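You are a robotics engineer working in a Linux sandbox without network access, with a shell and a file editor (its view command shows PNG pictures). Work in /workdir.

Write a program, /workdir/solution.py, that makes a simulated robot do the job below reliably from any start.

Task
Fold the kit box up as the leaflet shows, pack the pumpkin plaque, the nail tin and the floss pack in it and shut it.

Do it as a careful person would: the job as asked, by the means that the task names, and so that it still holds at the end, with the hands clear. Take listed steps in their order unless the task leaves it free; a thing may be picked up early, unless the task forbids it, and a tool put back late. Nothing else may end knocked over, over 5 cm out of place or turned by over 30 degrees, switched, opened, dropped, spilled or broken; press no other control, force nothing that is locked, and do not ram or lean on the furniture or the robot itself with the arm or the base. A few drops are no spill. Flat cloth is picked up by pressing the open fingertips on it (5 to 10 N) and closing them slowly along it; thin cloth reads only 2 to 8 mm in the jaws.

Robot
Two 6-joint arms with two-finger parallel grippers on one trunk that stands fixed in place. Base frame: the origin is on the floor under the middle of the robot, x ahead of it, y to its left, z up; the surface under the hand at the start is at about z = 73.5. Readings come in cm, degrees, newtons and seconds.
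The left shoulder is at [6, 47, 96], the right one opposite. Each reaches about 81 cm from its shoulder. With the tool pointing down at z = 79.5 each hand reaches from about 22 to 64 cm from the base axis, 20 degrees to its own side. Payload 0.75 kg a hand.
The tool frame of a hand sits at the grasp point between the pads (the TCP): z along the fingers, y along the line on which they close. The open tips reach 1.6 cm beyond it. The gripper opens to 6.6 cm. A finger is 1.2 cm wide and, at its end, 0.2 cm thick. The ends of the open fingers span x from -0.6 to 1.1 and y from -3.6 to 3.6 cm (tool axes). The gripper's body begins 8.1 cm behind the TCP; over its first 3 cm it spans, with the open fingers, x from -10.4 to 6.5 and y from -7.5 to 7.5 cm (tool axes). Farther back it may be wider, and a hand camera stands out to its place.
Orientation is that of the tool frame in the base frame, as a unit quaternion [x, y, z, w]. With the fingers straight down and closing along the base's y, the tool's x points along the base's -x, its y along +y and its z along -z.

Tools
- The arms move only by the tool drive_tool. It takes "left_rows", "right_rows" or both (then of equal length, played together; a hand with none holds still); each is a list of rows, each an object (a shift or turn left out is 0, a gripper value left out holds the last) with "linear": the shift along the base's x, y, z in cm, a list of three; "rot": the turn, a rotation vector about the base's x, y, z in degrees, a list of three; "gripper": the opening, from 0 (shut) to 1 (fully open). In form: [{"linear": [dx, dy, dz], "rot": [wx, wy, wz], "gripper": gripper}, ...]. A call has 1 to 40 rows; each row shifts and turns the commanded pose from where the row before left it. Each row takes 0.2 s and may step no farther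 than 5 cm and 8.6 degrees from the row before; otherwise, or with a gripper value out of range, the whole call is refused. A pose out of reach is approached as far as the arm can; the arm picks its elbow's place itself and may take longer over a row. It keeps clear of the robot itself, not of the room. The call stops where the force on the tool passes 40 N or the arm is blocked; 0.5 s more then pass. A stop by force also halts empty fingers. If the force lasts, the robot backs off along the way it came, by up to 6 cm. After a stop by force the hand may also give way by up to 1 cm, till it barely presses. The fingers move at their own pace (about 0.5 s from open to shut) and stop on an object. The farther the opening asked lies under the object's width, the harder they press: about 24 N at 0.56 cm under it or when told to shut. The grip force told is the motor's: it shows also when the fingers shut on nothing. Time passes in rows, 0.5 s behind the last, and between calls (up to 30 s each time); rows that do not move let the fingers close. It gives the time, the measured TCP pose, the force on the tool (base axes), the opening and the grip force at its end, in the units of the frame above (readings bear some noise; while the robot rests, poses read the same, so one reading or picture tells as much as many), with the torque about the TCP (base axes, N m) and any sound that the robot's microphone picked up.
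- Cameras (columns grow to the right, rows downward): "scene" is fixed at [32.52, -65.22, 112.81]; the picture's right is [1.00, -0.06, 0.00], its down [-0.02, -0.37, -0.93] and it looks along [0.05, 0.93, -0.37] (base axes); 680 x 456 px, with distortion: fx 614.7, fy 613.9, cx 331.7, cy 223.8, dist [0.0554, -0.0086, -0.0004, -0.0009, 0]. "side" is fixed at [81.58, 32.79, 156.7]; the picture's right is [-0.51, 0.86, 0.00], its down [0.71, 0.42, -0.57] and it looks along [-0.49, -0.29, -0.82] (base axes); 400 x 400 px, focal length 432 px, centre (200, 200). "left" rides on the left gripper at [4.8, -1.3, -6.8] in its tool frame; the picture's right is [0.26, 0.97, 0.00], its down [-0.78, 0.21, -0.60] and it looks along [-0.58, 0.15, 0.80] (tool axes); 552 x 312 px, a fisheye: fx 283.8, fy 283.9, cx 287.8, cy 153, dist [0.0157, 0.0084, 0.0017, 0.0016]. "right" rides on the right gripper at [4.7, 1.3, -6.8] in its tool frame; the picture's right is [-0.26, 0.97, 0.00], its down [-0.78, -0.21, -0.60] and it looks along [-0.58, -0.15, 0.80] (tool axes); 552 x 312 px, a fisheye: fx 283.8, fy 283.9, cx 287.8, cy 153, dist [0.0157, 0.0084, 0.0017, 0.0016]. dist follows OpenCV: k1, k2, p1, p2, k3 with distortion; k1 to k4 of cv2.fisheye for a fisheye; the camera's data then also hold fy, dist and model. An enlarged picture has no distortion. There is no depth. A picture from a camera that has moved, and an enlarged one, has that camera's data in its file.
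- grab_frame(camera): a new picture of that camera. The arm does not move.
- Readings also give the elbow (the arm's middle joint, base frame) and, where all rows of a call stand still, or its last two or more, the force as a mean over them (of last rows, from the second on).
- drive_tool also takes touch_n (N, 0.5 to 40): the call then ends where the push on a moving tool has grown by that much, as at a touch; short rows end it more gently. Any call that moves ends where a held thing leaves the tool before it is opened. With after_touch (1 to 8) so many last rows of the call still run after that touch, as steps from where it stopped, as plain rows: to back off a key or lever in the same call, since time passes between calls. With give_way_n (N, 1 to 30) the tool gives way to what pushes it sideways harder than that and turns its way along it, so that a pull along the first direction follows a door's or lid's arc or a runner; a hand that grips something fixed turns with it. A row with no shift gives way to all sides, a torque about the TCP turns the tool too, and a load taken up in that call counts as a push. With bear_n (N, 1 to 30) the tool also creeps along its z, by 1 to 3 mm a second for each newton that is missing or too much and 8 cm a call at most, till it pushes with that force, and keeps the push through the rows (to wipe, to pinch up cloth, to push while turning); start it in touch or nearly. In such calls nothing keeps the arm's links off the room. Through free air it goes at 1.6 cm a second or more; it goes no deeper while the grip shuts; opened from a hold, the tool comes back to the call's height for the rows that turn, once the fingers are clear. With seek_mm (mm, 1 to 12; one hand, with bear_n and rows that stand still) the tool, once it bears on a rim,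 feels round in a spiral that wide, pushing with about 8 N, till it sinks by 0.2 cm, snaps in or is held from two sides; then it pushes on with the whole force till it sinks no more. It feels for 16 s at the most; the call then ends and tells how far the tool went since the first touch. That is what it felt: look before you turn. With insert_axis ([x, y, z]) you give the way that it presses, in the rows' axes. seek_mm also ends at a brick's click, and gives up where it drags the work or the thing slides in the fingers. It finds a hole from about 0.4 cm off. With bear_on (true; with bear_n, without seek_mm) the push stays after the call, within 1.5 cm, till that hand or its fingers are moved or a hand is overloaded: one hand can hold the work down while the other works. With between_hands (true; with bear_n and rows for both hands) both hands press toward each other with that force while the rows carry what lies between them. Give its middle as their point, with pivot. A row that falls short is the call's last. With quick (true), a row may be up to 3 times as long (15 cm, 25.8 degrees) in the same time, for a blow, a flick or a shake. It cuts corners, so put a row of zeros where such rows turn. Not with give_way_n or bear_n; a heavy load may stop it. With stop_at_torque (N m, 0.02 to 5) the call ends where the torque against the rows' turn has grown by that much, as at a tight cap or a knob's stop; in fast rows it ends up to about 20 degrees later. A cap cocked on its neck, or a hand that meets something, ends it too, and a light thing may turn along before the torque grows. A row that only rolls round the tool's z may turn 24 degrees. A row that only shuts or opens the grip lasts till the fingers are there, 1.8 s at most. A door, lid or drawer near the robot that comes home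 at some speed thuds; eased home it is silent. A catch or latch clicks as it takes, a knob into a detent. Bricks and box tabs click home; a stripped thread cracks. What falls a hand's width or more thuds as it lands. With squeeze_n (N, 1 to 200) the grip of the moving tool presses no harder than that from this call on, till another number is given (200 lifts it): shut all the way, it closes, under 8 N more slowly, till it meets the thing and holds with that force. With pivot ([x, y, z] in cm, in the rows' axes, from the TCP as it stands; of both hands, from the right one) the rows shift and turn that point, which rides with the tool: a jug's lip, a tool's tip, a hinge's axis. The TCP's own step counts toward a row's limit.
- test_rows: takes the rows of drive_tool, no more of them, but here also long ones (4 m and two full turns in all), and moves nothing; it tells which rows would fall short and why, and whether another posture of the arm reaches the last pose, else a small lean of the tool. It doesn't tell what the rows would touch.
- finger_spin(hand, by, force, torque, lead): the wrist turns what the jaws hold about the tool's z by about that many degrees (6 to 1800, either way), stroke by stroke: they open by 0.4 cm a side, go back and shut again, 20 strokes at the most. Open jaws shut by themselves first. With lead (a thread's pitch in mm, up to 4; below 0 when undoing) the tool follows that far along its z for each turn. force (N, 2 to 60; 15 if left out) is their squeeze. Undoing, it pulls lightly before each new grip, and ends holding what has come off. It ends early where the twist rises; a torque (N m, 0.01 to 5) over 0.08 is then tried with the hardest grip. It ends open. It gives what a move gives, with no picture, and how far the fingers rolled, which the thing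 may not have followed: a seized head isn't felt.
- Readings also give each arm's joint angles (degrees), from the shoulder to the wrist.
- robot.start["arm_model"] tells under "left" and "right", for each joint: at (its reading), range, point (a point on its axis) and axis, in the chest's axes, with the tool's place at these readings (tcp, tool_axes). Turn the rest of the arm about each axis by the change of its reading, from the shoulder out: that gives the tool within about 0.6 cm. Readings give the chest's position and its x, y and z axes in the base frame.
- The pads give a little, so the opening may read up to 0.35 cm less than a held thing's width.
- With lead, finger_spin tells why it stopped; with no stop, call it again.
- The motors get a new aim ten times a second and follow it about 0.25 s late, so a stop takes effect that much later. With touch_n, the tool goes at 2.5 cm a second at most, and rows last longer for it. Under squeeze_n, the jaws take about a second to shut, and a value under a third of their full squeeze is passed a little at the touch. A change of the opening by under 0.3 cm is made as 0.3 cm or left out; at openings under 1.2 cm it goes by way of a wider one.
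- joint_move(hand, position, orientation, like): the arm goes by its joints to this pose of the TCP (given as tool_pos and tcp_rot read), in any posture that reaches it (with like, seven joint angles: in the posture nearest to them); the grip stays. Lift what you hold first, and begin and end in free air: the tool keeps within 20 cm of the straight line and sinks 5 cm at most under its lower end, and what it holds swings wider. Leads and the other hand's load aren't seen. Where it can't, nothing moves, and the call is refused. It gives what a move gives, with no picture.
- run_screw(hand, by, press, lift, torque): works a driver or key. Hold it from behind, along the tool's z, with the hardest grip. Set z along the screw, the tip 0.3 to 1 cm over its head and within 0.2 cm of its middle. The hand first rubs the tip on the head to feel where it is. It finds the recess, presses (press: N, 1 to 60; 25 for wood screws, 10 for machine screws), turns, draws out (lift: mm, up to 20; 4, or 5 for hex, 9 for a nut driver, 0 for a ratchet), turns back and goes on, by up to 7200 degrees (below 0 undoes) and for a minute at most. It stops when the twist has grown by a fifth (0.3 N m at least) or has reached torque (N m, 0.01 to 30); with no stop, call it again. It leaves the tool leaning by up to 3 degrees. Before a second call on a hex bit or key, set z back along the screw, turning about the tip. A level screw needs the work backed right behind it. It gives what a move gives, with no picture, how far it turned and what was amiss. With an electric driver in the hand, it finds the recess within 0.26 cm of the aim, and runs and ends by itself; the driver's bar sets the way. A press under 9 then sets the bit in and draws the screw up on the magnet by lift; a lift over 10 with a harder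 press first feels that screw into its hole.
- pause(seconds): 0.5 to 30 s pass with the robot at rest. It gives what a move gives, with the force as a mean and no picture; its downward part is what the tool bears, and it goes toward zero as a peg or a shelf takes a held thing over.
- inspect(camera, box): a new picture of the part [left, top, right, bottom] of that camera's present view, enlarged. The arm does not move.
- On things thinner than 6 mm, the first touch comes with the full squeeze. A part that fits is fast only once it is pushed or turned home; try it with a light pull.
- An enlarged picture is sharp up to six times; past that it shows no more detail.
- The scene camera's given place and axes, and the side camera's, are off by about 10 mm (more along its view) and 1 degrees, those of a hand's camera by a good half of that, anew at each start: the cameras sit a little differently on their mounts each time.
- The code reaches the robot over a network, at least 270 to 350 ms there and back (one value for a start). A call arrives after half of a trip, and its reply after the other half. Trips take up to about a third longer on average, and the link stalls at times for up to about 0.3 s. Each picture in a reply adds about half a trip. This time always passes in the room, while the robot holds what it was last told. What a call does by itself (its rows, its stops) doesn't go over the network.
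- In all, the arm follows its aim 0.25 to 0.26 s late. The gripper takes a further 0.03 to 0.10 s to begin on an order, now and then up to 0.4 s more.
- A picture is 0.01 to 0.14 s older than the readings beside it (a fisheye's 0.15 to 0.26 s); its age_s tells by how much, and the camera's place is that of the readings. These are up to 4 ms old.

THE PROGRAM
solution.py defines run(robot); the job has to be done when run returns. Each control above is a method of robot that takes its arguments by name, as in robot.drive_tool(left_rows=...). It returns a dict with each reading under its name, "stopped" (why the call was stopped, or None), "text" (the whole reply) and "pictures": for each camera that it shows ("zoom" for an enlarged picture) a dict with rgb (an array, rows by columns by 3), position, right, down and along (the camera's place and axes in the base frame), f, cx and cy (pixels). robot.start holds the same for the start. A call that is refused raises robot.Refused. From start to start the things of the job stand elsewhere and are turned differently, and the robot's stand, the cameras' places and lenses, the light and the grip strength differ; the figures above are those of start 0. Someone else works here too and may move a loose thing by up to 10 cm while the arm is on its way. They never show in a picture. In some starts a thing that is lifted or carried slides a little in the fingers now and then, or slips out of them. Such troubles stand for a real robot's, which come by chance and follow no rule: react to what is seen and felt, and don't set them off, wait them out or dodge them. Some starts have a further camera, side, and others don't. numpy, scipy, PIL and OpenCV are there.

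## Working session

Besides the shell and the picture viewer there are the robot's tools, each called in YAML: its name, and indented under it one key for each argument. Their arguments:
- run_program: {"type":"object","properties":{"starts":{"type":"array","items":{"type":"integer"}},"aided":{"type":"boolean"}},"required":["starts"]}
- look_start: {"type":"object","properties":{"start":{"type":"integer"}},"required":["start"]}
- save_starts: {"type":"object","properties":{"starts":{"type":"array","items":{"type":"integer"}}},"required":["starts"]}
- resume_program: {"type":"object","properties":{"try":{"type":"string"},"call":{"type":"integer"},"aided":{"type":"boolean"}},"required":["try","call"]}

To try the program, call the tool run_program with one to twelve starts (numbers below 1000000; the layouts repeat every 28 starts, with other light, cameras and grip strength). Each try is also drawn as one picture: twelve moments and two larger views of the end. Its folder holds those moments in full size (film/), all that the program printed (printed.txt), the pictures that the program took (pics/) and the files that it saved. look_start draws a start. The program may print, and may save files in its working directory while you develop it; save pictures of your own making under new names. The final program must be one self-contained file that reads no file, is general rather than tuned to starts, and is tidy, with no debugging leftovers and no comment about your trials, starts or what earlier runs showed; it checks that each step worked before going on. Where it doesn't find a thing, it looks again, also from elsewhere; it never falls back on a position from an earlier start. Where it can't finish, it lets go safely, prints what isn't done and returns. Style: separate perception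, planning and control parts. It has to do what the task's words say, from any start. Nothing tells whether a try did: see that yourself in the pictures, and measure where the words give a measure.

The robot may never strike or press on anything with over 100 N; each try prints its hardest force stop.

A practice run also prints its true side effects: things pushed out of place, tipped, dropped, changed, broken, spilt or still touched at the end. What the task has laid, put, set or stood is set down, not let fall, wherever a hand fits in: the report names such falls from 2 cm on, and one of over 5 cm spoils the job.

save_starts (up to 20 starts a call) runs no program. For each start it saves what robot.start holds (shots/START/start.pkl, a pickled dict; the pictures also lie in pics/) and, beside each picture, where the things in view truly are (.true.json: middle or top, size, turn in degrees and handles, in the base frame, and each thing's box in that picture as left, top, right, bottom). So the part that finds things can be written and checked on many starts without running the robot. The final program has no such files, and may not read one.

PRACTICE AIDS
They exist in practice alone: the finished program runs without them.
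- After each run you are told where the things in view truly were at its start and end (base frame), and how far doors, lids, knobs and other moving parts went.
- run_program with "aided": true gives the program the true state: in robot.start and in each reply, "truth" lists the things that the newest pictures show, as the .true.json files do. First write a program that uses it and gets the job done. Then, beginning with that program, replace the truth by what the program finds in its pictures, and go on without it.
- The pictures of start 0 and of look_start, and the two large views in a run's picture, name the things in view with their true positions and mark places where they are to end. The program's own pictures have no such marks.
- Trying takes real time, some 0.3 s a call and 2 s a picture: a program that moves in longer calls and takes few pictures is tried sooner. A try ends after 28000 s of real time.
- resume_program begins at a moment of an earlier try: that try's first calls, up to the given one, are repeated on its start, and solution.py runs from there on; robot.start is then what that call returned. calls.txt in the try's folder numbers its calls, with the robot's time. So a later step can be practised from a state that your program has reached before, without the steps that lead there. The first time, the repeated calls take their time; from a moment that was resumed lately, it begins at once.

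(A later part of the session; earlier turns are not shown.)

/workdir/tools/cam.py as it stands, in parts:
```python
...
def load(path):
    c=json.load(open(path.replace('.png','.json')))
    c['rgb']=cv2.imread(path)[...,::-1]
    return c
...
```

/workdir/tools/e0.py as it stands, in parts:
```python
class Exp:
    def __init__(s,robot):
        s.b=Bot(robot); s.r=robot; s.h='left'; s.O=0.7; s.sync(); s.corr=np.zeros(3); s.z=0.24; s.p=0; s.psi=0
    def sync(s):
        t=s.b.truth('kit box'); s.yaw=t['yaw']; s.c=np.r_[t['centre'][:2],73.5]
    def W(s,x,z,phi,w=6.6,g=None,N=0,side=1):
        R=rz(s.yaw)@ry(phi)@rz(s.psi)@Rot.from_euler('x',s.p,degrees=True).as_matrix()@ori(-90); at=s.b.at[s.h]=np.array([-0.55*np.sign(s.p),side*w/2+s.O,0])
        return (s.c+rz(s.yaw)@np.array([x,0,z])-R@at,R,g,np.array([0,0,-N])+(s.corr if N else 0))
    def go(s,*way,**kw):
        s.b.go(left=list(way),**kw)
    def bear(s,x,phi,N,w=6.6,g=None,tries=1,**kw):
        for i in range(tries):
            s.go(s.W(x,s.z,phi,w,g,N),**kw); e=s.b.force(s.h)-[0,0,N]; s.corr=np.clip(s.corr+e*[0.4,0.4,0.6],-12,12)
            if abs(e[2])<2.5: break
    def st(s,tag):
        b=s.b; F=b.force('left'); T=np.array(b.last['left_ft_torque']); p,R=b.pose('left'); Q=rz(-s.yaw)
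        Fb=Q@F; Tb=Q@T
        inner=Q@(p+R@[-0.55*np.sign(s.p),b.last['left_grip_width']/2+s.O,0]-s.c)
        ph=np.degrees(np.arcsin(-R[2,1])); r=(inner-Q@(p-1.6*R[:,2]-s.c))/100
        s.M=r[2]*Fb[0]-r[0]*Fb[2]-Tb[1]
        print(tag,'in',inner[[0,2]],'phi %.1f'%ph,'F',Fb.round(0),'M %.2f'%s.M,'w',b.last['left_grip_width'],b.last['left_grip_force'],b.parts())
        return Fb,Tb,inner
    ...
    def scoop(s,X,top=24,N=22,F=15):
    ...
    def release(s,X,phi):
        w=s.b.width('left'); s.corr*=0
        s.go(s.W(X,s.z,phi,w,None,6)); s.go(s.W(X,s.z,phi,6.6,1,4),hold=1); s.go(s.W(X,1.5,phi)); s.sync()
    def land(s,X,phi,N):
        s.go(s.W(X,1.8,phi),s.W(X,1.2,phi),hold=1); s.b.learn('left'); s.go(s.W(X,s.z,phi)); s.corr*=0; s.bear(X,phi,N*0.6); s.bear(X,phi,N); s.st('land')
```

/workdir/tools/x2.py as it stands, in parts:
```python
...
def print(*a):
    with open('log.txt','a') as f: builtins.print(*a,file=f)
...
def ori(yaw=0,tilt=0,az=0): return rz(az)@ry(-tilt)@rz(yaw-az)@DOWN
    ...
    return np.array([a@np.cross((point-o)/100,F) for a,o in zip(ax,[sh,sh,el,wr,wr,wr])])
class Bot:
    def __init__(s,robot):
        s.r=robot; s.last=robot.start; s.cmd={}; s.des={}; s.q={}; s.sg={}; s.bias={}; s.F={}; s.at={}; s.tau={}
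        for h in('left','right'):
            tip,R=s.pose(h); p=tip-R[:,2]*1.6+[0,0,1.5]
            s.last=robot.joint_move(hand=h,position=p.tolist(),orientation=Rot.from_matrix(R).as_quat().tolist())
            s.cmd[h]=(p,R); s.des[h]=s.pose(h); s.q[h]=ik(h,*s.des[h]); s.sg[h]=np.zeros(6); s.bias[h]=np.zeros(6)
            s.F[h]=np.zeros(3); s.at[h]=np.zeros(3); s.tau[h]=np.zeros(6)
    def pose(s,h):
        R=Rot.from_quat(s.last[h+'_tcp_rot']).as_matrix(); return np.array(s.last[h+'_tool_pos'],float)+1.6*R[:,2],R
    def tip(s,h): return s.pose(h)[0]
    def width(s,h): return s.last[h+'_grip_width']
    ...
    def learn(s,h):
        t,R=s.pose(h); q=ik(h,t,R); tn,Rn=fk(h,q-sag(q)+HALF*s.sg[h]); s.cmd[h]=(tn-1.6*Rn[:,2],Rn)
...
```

```bash
cd /workdir && python3 - <<'E'
s=open('tools/x2.py').read()
s=s.replace("class Bot:\n    def __init__(s,robot):\n","""class Counted:
    def __init__(s,r): s.r=r; s.n=0; s.start=r.start; s.Refused=r.Refused
    def __getattr__(s,k):
        def f(**kw): s.n+=1; return getattr(s.r,k)(**kw)
        return f
class Bot:
    def __init__(s,robot):
""")
open('tools/x2.py','w').write(s)
s=open('tools/e0.py').read()
s=s.replace("s.b=Bot(robot); s.r=robot;","robot=Counted(robot); s.b=Bot(robot); s.r=robot;").replace("print(tag,'in'","print(s.r.n,tag,'in'")
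open('tools/e0.py','w').write(s)
E
cat > tools/e.py <<'E'
def run(robot):
    e=Exp(robot); b=e.b
    b.go(left=[e.W(3,12,3,g=1)],right=[([35,-30,100],ori())])
    p0=e.scoop(-6.5)
    X=-6.3; N=20; e.land(X,0,N)
    e.bear(X,0,N,5.9,3.5/6.6,hold=4,squeeze_n=12); e.st('squeeze')
    for d in(10,20,30,38,48): e.bear(X,d,N,b.width('left'),turn=2.5)
    e.st(d); e.release(X,48)
    def P(d,th,g=None,N=0,lat=0):
        a=np.radians(th); return e.W(-7.65-d*np.cos(a)-lat*np.sin(a),0.15+d*np.sin(a)-lat*np.cos(a),th-90,0,g,N)
    e.go(e.W(-7,6,0),P(8,45,4.2/6.6,lat=0.5),hold=1,squeeze_n=200); b.learn('left'); e.st('pre'); e.sync()
    e.go(P(5,45,lat=0.6),P(2.2,45,lat=0.1),step=1,hold=1); e.st('in')
    e.go(P(2.0,45,0),hold=5); e.st('shut'); robot.grab_frame(camera='scene')
    for th in(55,65): e.go(P(2,th,None,5),turn=3); e.st(th)
    e.c+=[-5,10,0]; e.go(P(2,65,None,3),step=1); e.st('drag')
    for top in(90,115,140):
        for th in (top-15,top): e.go(P(2,th,None,10),turn=3,hold=1); e.st(th)
        robot.grab_frame(camera='scene')
        back=max(48,0.6*(top-20))
        e.go(P(2,back,None,2),turn=4); e.go(P(2,back,2.5/6.6),hold=3); e.st('open'); e.sync()
        e.go(P(2,back,0),hold=4); e.st('shut')
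E
cat tools/x2.py tools/e0.py tools/e.py > solution.py
```

```text
(no output)
```

run_program:
  starts: [0]
  aided: true

```text
start 0: the program ran to its end; ended at 115 s after 65 calls; force stops 0; side effects: kit left side is still touched; picture: runs/030_start0/film.png
truly, at the start (base frame, cm): kit box middle [43.6, 11.3, 73.6], turned -8.0 degrees; pumpkin plaque middle [51.8, -13.0, 74.3], turned 15.0 degrees; kit box inside top [43.7, 11.5, 73.8], turned -8.0 degrees; nail tin middle [25.9, -10.8, 74.3], turned -17.0 degrees; floss pack middle [38.0, -11.8, 74.3], turned -117.0 degrees; string pin middle [38.8, -18.6, 75.9], turned -90.0 degrees; string pin middle [34.8, -18.6, 75.9], turned -90.0 degrees; string pin middle [42.8, -18.6, 75.9], turned -90.0 degrees; string pin middle [38.8, -23.4, 75.9], turned -90.0 degrees; string pin middle [30.8, -18.6, 75.9], turned -90.0 degrees; string pin middle [34.8, -23.4, 75.9], turned -90.0 degrees; string pin middle [42.8, -23.4, 75.9], turned -90.0 degrees; string pin middle [30.8, -23.4, 75.9], turned -90.0 degrees; string pin middle [26.8, -18.6, 75.9], turned -90.0 degrees; pin holder middle [34.8, -21.0, 74.5], turned -90.0 degrees; string pin middle [26.8, -23.4, 75.9], turned -90.0 degrees
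truly, at the end (base frame, cm): kit box middle [39.7, 24.6, 73.7], turned -24.0 degrees; pumpkin plaque middle [51.8, -13.0, 74.3], turned 15.0 degrees; kit box inside top [39.7, 24.8, 73.8], turned -24.0 degrees; nail tin middle [25.9, -10.8, 74.3], turned -17.0 degrees; floss pack middle [38.0, -11.8, 74.3], turned -117.0 degrees; kit box left side middle [32.3, 27.9, 76.3], turned to 81.4 degrees (shut 90.0, open 0.0); kit box left front ear middle [28.1, 18.6, 76.3], turned to -1.2 degrees (shut 90.0, open 0.0); kit box front wall middle [35.4, 15.2, 73.7], turned to 0.4 degrees (shut 90.0, open 0.0); kit box left back ear middle [36.5, 37.3, 76.3], turned to -1.1 degrees (shut 90.0, open 0.0); kit box wall top middle [34.2, 12.5, 73.7], turned to 0.0 degrees (shut 90.0, open 0.0); kit box back wall middle [43.9, 34.1, 73.7], turned to -0.1 degrees (shut 90.0, open 0.0); kit box inner wall middle [33.0, 9.8, 73.7], turned to -0.0 degrees (shut 90.0, open 0.0); kit box right side middle [49.1, 20.4, 73.7], turned to 1.1 degrees (shut 90.0, open 0.0); kit box right front ear middle [44.9, 11.1, 73.7], turned to 0.7 degrees (shut 90.0, open 0.0); kit box right back ear middle [53.3, 29.8, 73.7], turned to 0.8 degrees (shut 90.0, open 0.0); kit box left lid wing middle [39.6, 47.1, 73.7], turned to 0.1 degrees (shut 90.0, open 0.0)
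truly, parts that move: kit box left side turns from 90 (shut) to 0 (open) degrees: -0 at the start, -0 to 138.6 on the way, 81.4 at the end; kit box front wall turns from 90 (shut) to 0 (open) degrees: -0 at the start, -0.1 to 0.8 on the way, 0.4 at the end; kit box back wall turns from 90 (shut) to 0 (open) degrees: -0 at the start, -0.9 to 2.5 on the way, -0.1 at the end; kit box right side turns from 90 (shut) to 0 (open) degrees: -0 at the start, -0 to 3.7 on the way, 1.1 at the end; kit box wall top turns from 90 (shut) to 0 (open) degrees: -0 at the start, -0.1 to -0 on the way, 0 at the end; kit box left front ear turns from 90 (shut) to 0 (open) degrees: -0 at the start, -8.1 to -0 on the way, -1.2 at the end; kit box left back ear turns from 90 (shut) to 0 (open) degrees: 0 at the start, -8.1 to 0.1 on the way, -1.1 at the end; kit box right front ear turns from 90 (shut) to 0 (open) degrees: -0 at the start, -0.1 to 0.8 on the way, 0.7 at the end
```

```bash
cd /workdir && tail -n +9 $(ls -d runs/* | tail -1)/log.txt | cut -c1-150
```

```text
31 land in [-6.21  0.21] phi -0.2 F [ 1. -1. 19.] M 0.07 w 6.59 0.1 box 44.2,11.2,73.6 -7 t0 ls=6.3
32 squeeze in [-6.39  0.22] phi 0.1 F [-4.  4. 21.] M 0.01 w 6.01 11.6 box 44.1,11.3,73.6 -7 t0 ls=6.7
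37 48 in [-7.2   0.35] phi 47.3 F [-2.  2. 21.] M 0.31 w 5.04 11.5 box 44.1,11.3,73.6 -7 t0 ls=54.5
!! left hand out of rea row 17 (row 17: the arm would meet the robot's body; short by 0.6 cm and 6.0 degrees)
41 pre in [-11.73   6.83] phi -40.2 F [ 1. -0.  1.] M -0.15 w 4.2 0.0 box 44.8,11.7,73.7 -6 t0 ls=25.3
42 in in [-8.31  3.29] phi -44.8 F [-8.  8. 11.] M -0.61 w 4.14 0.1 box 44.8,11.7,73.7 -6 t0 ls=25.3
43 shut in [-8.97  2.09] phi -45.5 F [-4.  5. 12.] M 0.13 w 0.38 24.1 box 45.1,11.4,73.7 -7 t0 ls=33.6
44 55 in [-8.67  2.55] phi -35.7 F [ 1. -2.  4.] M 0.34 w 0.29 24.7 box 45.1,11.4,73.6 -8 t0 ls=46.2 rbe=1.1
45 65 in [-8.41  2.79] phi -25.9 F [ 1. -1.  4.] M 0.25 w 0.32 23.9 box 45.1,11.5,73.6 -9 t0 ls=55.4 rbe=1.1
46 drag in [-8.18  2.93] phi -26.0 F [ 3. -4.  7.] M 0.30 w 0.29 24.5 box 40.3,20.5,73.6 -12 t0 ls=55.4 rbe=1.1
47 75 in [-8.    3.03] phi -16.2 F [-4.  1. 23.] M 0.30 w 0.38 24.0 box 40.2,20.7,73.6 -12 t0 ls=62.8 rbe=1.1
48 90 in [-7.27  3.25] phi -2.2 F [-1. -5. 20.] M 0.31 w 0.34 23.9 box 40.2,20.7,73.6 -12 t0 ls=78.1 rbe=1.1
!! left hand out of rea row 9 (row 9: the arm would meet the robot's body; short by 0.2 cm and 3.0 degrees)
50 open in [-7.83  2.38] phi -31.2 F [ 1. -1. -1.] M 0.09 w 2.52 0.0 box 40.3,21.1,73.7 -11 t0 ls=39.5 rbe=1.1
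51 shut in [-8.32  2.47] phi -32.4 F [ 1. -1.  6.] M 0.25 w 0.23 24.1 box 40.4,20.8,73.6 -14 t0 ls=53.4 rbe=1.1
52 100 in [-7.23  2.44] phi 20.2 F [ 0. -1. 10.] M 0.24 w 0.21 23.8 box 39.7,22.3,73.6 -16 t0 ls=107.3 rbe=1.0
53 115 in [-6.89  2.07] phi 35.5 F [-3.  1.  5.] M 0.25 w 0.21 24.1 box 39.6,22.8,73.6 -15 t0 ls=123.5 rbe=1.0
55 open in [-7.6  2.3] phi -22.0 F [ 0.  0. -0.] M 0.05 w 2.5 0.1 box 40.3,22.0,73.7 -14 t0 ls=65.0 rbe=1.0
56 shut in [-8.67  2.03] phi -21.9 F [ 2. -2.  0.] M 0.02 w 0.21 24.4 box 39.6,22.6,73.7 -19 t0 ls=66.8 rbe=0.9
57 125 in [-6.53  1.67] phi 45.6 F [-4.  1.  2.] M 0.29 w 0.21 24.0 box 40.4,24.5,74.0 -18 t2 ls=132.0 bw=-0.9 rs=1.2 rfe=0.8 rbe=0.9
58 140 in [-5.73  1.89] phi 59.6 F [-9.  3. 14.] M 1.94 w 0.27 23.8 box 40.9,24.1,74.1 -17 t4 ls=138.6 lfe=-7.9 fw=0.8 lbe=-7.9 bw=1.1 rs=3.7 rfe=0.8 
60 open in [-7.07  2.36] phi -7.1 F [ 1. -0. -3.] M 0.16 w 2.5 0.0 box 39.9,23.4,73.7 -19 t0 ls=78.5 lfe=-1.2 lbe=-1.1 rs=1.2 rfe=0.8 rbe=0.9
61 shut in [-8.2   2.32] phi -7.4 F [ 3. -1.  0.] M -0.08 w 0.21 24.0 box 39.7,24.6,73.7 -24 t0 ls=81.4 lfe=-1.2 lbe=-1.1 rs=1.1 rfe=0.7 rbe=0.8
```

```bash
cd /workdir
cat tools/cam.py; python3 - <<'E'
import pickle,numpy as np
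t,L=pickle.load(open('/workdir/runs/011_start12/d.pkl','rb'))
print(t,len(L)); 
for tag,cmd,r in L: print(tag,[ (k,np.round(v,0).tolist()) for k,v in r.items() if k.endswith('joint angles') and k[0]==str(tag)[0].lower()] , 'pic' in r)
print(L[0][2].keys()); p=[r for _,_,r in L if 'pic' in r][0]['pic']; print({k:(v if k!='rgb' else v.shape) for k,v in p.items()})
E
```

```text
import numpy as np, cv2, json
def load(path):
    c=json.load(open(path.replace('.png','.json')))
    c['rgb']=cv2.imread(path)[...,::-1]
    return c
def project(c,P):
    P=np.asarray(P,float)-np.asarray(c['position'])
    x=P@np.asarray(c['right']); y=P@np.asarray(c['down']); z=P@np.asarray(c['along'])
    fy=c.get('fy',c['f']); m=c.get('model')
    if m=='fisheye':
        r=np.hypot(x,y); th=np.arctan2(r,z); k=c['dist']; t2=th*th
        d=th*(1+t2*(k[0]+t2*(k[1]+t2*(k[2]+t2*k[3]))))/np.maximum(r,1e-9)
        u,v=x*d,y*d
    else:
        u,v=x/z,y/z
        if m=='radial':
            k1,k2,p1,p2,k3=c['dist']; r2=u*u+v*v; s=1+r2*(k1+r2*(k2+r2*k3))
            u,v=u*s+2*p1*u*v+p2*(r2+2*u*u), v*s+p1*(r2+2*v*v)+2*p2*u*v
    return np.stack([c['f']*u+c['cx'],fy*v+c['cy']],-1)
def rectify(c,origin,yaw,xr,yr,res,z=73.8):
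    xs=np.arange(xr[0],xr[1],res); ys=np.arange(yr[1],yr[0],-res)
    X,Y=np.meshgrid(xs,ys); a=np.radians(yaw)
    P=np.stack([origin[0]+X*np.cos(a)-Y*np.sin(a),origin[1]+X*np.sin(a)+Y*np.cos(a),X*0+z],-1)
    uv=project(c,P).astype(np.float32)
    return cv2.remap(np.ascontiguousarray(c['rgb']),uv[...,0],uv[...,1],cv2.INTER_CUBIC)
{'name': 'kit box', 'centre': [38.3, 6.6, 73.6], 'size': [15.3, 15.3, 0.3], 'yaw': -11.0, 'tilt': 0, 'foot_top_z': [73.5, 73.8]} 75
start [] False
jm [] False
jm [] False
left [('left_joint angles', [65.0, 22.0, 0.0, 98.0, -34.0, 54.0, 73.0])] False
lefts [('left_joint angles', [65.0, 22.0, 0.0, 99.0, -34.0, 53.0, 74.0])] False
lefts [('left_joint angles', [65.0, 24.0, 0.0, 98.0, -34.0, 54.0, 73.0])] True
left [('left_joint angles', [45.0, 19.0, 0.0, 110.0, 30.0, 42.0, 15.0])] False
lefts [('left_joint angles', [45.0, 21.0, 0.0, 110.0, 30.0, 43.0, 15.0])] False
lefts [('left_joint angles', [45.0, 19.0, 0.0, 109.0, 30.0, 42.0, 16.0])] True
left [('left_joint angles', [52.0, 19.0, 0.0, 97.0, -0.0, 64.0, -64.0])] False
lefts [('left_joint angles', [52.0, 19.0, 0.0, 97.0, -0.0, 64.0, -64.0])] True
lefts [('left_joint angles', [52.0, 18.0, 0.0, 98.0, -0.0, 65.0, -64.0])] True
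left [('left_joint angles', [59.0, 23.0, 0.0, 87.0, -14.0, 76.0, 60.0])] False
lefts [('left_joint angles', [59.0, 25.0, 0.0, 86.0, -14.0, 77.0, 60.0])] False
lefts [('left_joint angles', [59.0, 23.0, 0.0, 87.0, -14.0, 76.0, 60.0])] True
left [('left_joint angles', [51.0, 31.0, 0.0, 76.0, 5.0, 58.0, -68.0])] False
lefts [('left_joint angles', [51.0, 31.0, 0.0, 75.0, 5.0, 57.0, -68.0])] False
lefts [('left_joint angles', [51.0, 33.0, 0.0, 76.0, 5.0, 58.0, -68.0])] True
left [('left_joint angles', [62.0, 25.0, 0.0, 86.0, -20.0, 82.0, -38.0])] False
lefts [('left_joint angles', [62.0, 25.0, 0.0, 87.0, -20.0, 82.0, -38.0])] True
lefts [('left_joint angles', [62.0, 23.0, 0.0, 86.0, -20.0, 82.0, -38.0])] True
left [('left_joint angles', [52.0, 34.0, 0.0, 76.0, 8.0, 66.0, 45.0])] False
lefts [('left_joint angles', [52.0, 36.0, 0.0, 77.0, 8.0, 66.0, 46.0])] False
lefts [('left_joint angles', [52.0, 34.0, 0.0, 76.0, 7.0, 66.0, 45.0])] True
left [('left_joint angles', [52.0, 38.0, 0.0, 70.0, 18.0, 65.0, -28.0])] False
lefts [('left_joint angles', [53.0, 40.0, 0.0, 70.0, 18.0, 66.0, -28.0])] False
lefts [('left_joint angles', [52.0, 39.0, 0.0, 70.0, 18.0, 65.0, -29.0])] True
left [('left_joint angles', [43.0, 25.0, 0.0, 84.0, 0.0, 72.0, -53.0])] False
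lefts [('left_joint angles', [43.0, 25.0, 0.0, 85.0, -0.0, 72.0, -54.0])] True
lefts [('left_joint angles', [43.0, 23.0, 0.0, 85.0, 0.0, 72.0, -54.0])] True
left [('left_joint angles', [55.0, 28.0, 0.0, 89.0, 22.0, 43.0, 57.0])] False
lefts [('left_joint angles', [55.0, 30.0, 0.0, 89.0, 22.0, 43.0, 58.0])] False
lefts [('left_joint angles', [55.0, 28.0, 0.0, 90.0, 22.0, 43.0, 58.0])] True
left [('left_joint angles', [34.0, 30.0, 0.0, 95.0, 34.0, 54.0, -37.0])] False
lefts [('left_joint angles', [33.0, 31.0, 0.0, 94.0, 33.0, 54.0, -37.0])] False
lefts [('left_joint angles', [33.0, 30.0, 0.0, 94.0, 33.0, 55.0, -38.0])] True
left [('left_joint angles', [57.0, 16.0, 0.0, 103.0, 10.0, 41.0, 50.0])] False
lefts [('left_joint angles', [57.0, 14.0, 0.0, 102.0, 10.0, 42.0, 51.0])] True
lefts [('left_joint angles', [57.0, 16.0, 0.0, 103.0, 10.0, 42.0, 51.0])] True
right [('right_joint angles', [47.0, 23.0, 0.0, 100.0, 29.0, 39.0, -48.0])] False
rights [('right_joint angles', [48.0, 24.0, 0.0, 100.0, 29.0, 38.0, -48.0])] False
rights [('right_joint angles', [48.0, 23.0, 0.0, 99.0, 29.0, 39.0, -48.0])] True
right [('right_joint angles', [54.0, 35.0, 0.0, 80.0, 11.0, 53.0, 9.0])] False
rights [('right_joint angles', [54.0, 36.0, 0.0, 80.0, 11.0, 53.0, 9.0])] False
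rights [('right_joint angles', [54.0, 35.0, 0.0, 79.0, 11.0, 53.0, 9.0])] True
right [('right_joint angles', [50.0, 31.0, 0.0, 90.0, 1.0, 55.0, -0.0])] False
rights [('right_joint angles', [50.0, 29.0, 0.0, 91.0, 0.0, 54.0, -1.0])] True
rights [('right_joint angles', [49.0, 30.0, 0.0, 91.0, 1.0, 55.0, -0.0])] True
right [('right_joint angles', [58.0, 50.0, 0.0, 54.0, 1.0, 72.0, 24.0])] False
rights [('right_joint angles', [58.0, 52.0, 0.0, 53.0, 1.0, 72.0, 24.0])] False
rights [('right_joint angles', [58.0, 51.0, 0.0, 54.0, 0.0, 72.0, 25.0])] True
right [('right_joint angles', [46.0, 21.0, 0.0, 102.0, -2.0, 32.0, -12.0])] False
rights [('right_joint angles', [46.0, 20.0, 0.0, 102.0, -2.0, 32.0, -12.0])] False
rights [('right_joint angles', [46.0, 21.0, 0.0, 102.0, -2.0, 32.0, -12.0])] True
right [('right_joint angles', [50.0, 27.0, 0.0, 84.0, 10.0, 48.0, -22.0])] False
rights [('right_joint angles', [50.0, 27.0, 0.0, 83.0, 10.0, 49.0, -23.0])] True
rights [('right_joint angles', [50.0, 28.0, 0.0, 83.0, 11.0, 49.0, -23.0])] True
right [('right_joint angles', [58.0, 41.0, 0.0, 65.0, 1.0, 67.0, 12.0])] False
rights [('right_joint angles', [58.0, 44.0, 0.0, 64.0, 1.0, 67.0, 12.0])] False
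rights [('right_joint angles', [58.0, 42.0, 0.0, 65.0, 1.0, 67.0, 12.0])] True
right [('right_joint angles', [44.0, 20.0, 0.0, 102.0, 22.0, 50.0, -39.0])] False
rights [('right_joint angles', [44.0, 18.0, 0.0, 103.0, 22.0, 49.0, -40.0])] False
rights [('right_joint angles', [43.0, 20.0, 0.0, 102.0, 22.0, 50.0, -40.0])] True
right [('right_joint angles', [50.0, 28.0, 0.0, 88.0, 9.0, 60.0, -60.0])] False
rights [('right_joint angles', [50.0, 28.0, 0.0, 87.0, 8.0, 59.0, -60.0])] True
rights [('right_joint angles', [50.0, 30.0, 0.0, 88.0, 9.0, 60.0, -60.0])] True
right [('right_joint angles', [56.0, 28.0, 0.0, 81.0, 15.0, 52.0, -65.0])] False
rights [('right_joint angles', [56.0, 27.0, 0.0, 81.0, 15.0, 51.0, -65.0])] False
rights [('right_joint angles', [56.0, 28.0, 0.0, 82.0, 16.0, 52.0, -65.0])] True
right [('right_joint angles', [53.0, 43.0, 0.0, 58.0, 3.0, 76.0, -34.0])] False
rights [('right_joint angles', [53.0, 45.0, 0.0, 58.0, 3.0, 77.0, -34.0])] False
rights [('right_joint angles', [53.0, 43.0, 0.0, 58.0, 3.0, 76.0, -34.0])] True
right [('right_joint angles', [48.0, 19.0, 0.0, 106.0, 3.0, 32.0, -32.0])] False
rights [('right_joint angles', [48.0, 19.0, 0.0, 108.0, 2.0, 31.0, -32.0])] True
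rights [('right_joint angles', [48.0, 17.0, 0.0, 107.0, 3.0, 31.0, -32.0])] True
dict_keys(['stopped', 'time', 'left_tool_pos', 'left_tcp_rot', 'left_ft_force', 'left_ft_torque', 'left_grip_width', 'left_grip_force', 'left_joint angles', 'left_elbow', 'right_tool_pos', 'right_tcp_rot', 'right_ft_force', 'right_ft_torque', 'right_grip_width', 'right_grip_force', 'right_joint angles', 'right_elbow', 'chest position', 'chest axes', 'arm_model'])
{'position': array([26.27,  8.48, 91.39]), 'right': array([-0.0645,  0.9975,  0.0297]), 'down': array([ 4.185e-01, -1.000e-04,  9.082e-01]), 'along': array([ 0.906 ,  0.071 , -0.4174]), 'f': 283.8, 'cx': 287.8, 'cy': 153.0, 'fy': 283.9, 'dist': array([0.0157, 0.0084, 0.0017, 0.0016]), 'model': 'fisheye', 'age_s': 0.223, 'rgb': (312, 552, 3)}
```

```bash
cd /workdir && python3 - <<'E'
import pickle,numpy as np,cv2
ims=[]
for s in (12,16,21):
    t,L=pickle.load(open(f'/workdir/runs/011_start{s}/d.pkl','rb'))
    P=[(tag,r['pic']) for tag,_,r in L if 'pic' in r]
    ims.append(np.hstack([P[i][1]['rgb'] for i in (1,4,20)]))
cv2.imwrite('pics/m.png',np.vstack(ims)[...,::-1])
E
```

```text
(no output)
```

View /workdir/pics/m.png

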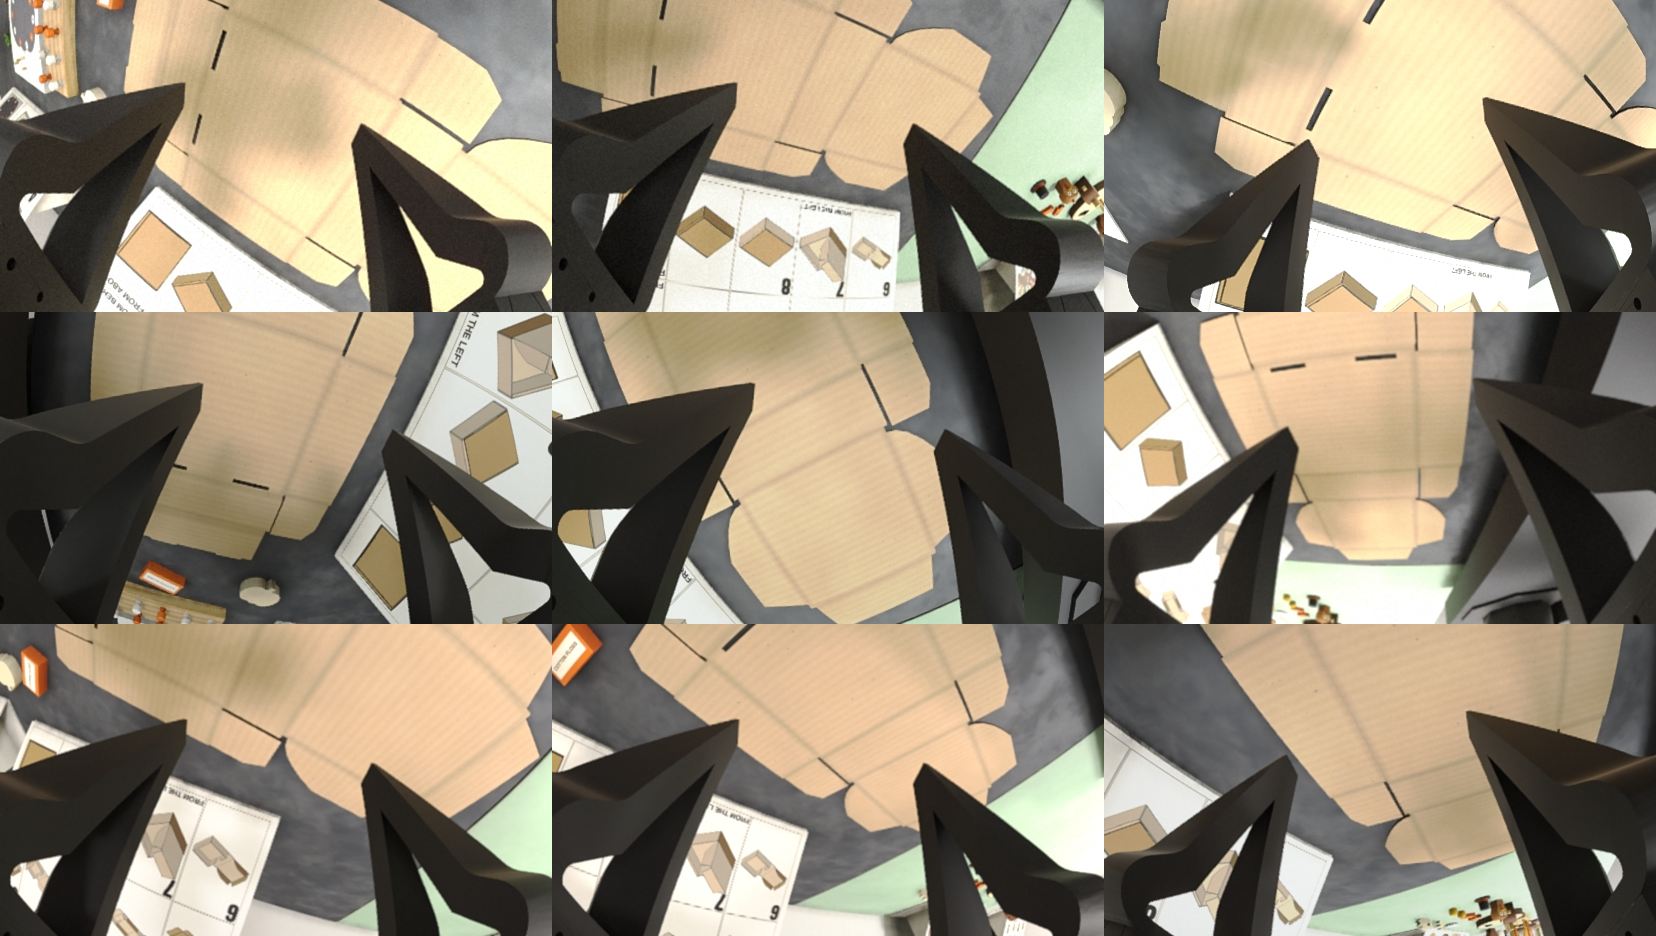

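```bash
cd /workdir && python3 - <<'E'
import pickle,numpy as np,cv2,json,glob
S=set()
for s in range(28):
    for f in glob.glob(f'shots/{s}/pics/*.true.json'):
        for t in json.load(open(f))['things']:
            if t['name'] in('kit box','nail tin','floss pack','pumpkin plaque'): S.add((t['name'],tuple(t['size'])))
print(S)
t,L=pickle.load(open(f'/workdir/runs/011_start16/d.pkl','rb'))
P=[(tag,r['pic']) for tag,_,r in L if 'pic' in r]
a=P[4][1]['rgb'][20:180,270:430]; b=P[1][1]['rgb'][110:270,170:330]
t,L=pickle.load(open(f'/workdir/runs/011_start12/d.pkl','rb'))
P=[(tag,r['pic']) for tag,_,r in L if 'pic' in r]
c=P[0][1]['rgb'][0:160,140:300]
cv2.imwrite('pics/m.png',cv2.resize(np.hstack([a,b,c]),None,fx=3.5,fy=3.5,interpolation=cv2.INTER_CUBIC)[...,::-1])
E
ls runs/030_start0/pics runs/030_start0/film
```

```text
{('floss pack', (5.8, 3.4, 1.6)), ('kit box', (15.3, 15.3, 0.3)), ('nail tin', (5.6, 3.8, 1.6)), ('pumpkin plaque', (5.7, 5.3, 1.6))}
runs/030_start0/film:
00_0s.png
01_12s.png
02_23s.png
03_35s.png
04_46s.png
05_57s.png
06_67s.png
07_78s.png
08_91s.png
09_97s.png
10_107s.png
11_115s.png

runs/030_start0/pics:
000_left.json
000_left.png
000_right.json
000_right.png
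000_scene.json
000_scene.png
000_side.json
000_side.png
055_scene.json
055_scene.png
062_scene.json
062_scene.png
070_scene.json
070_scene.png
078_scene.json
078_scene.png
```

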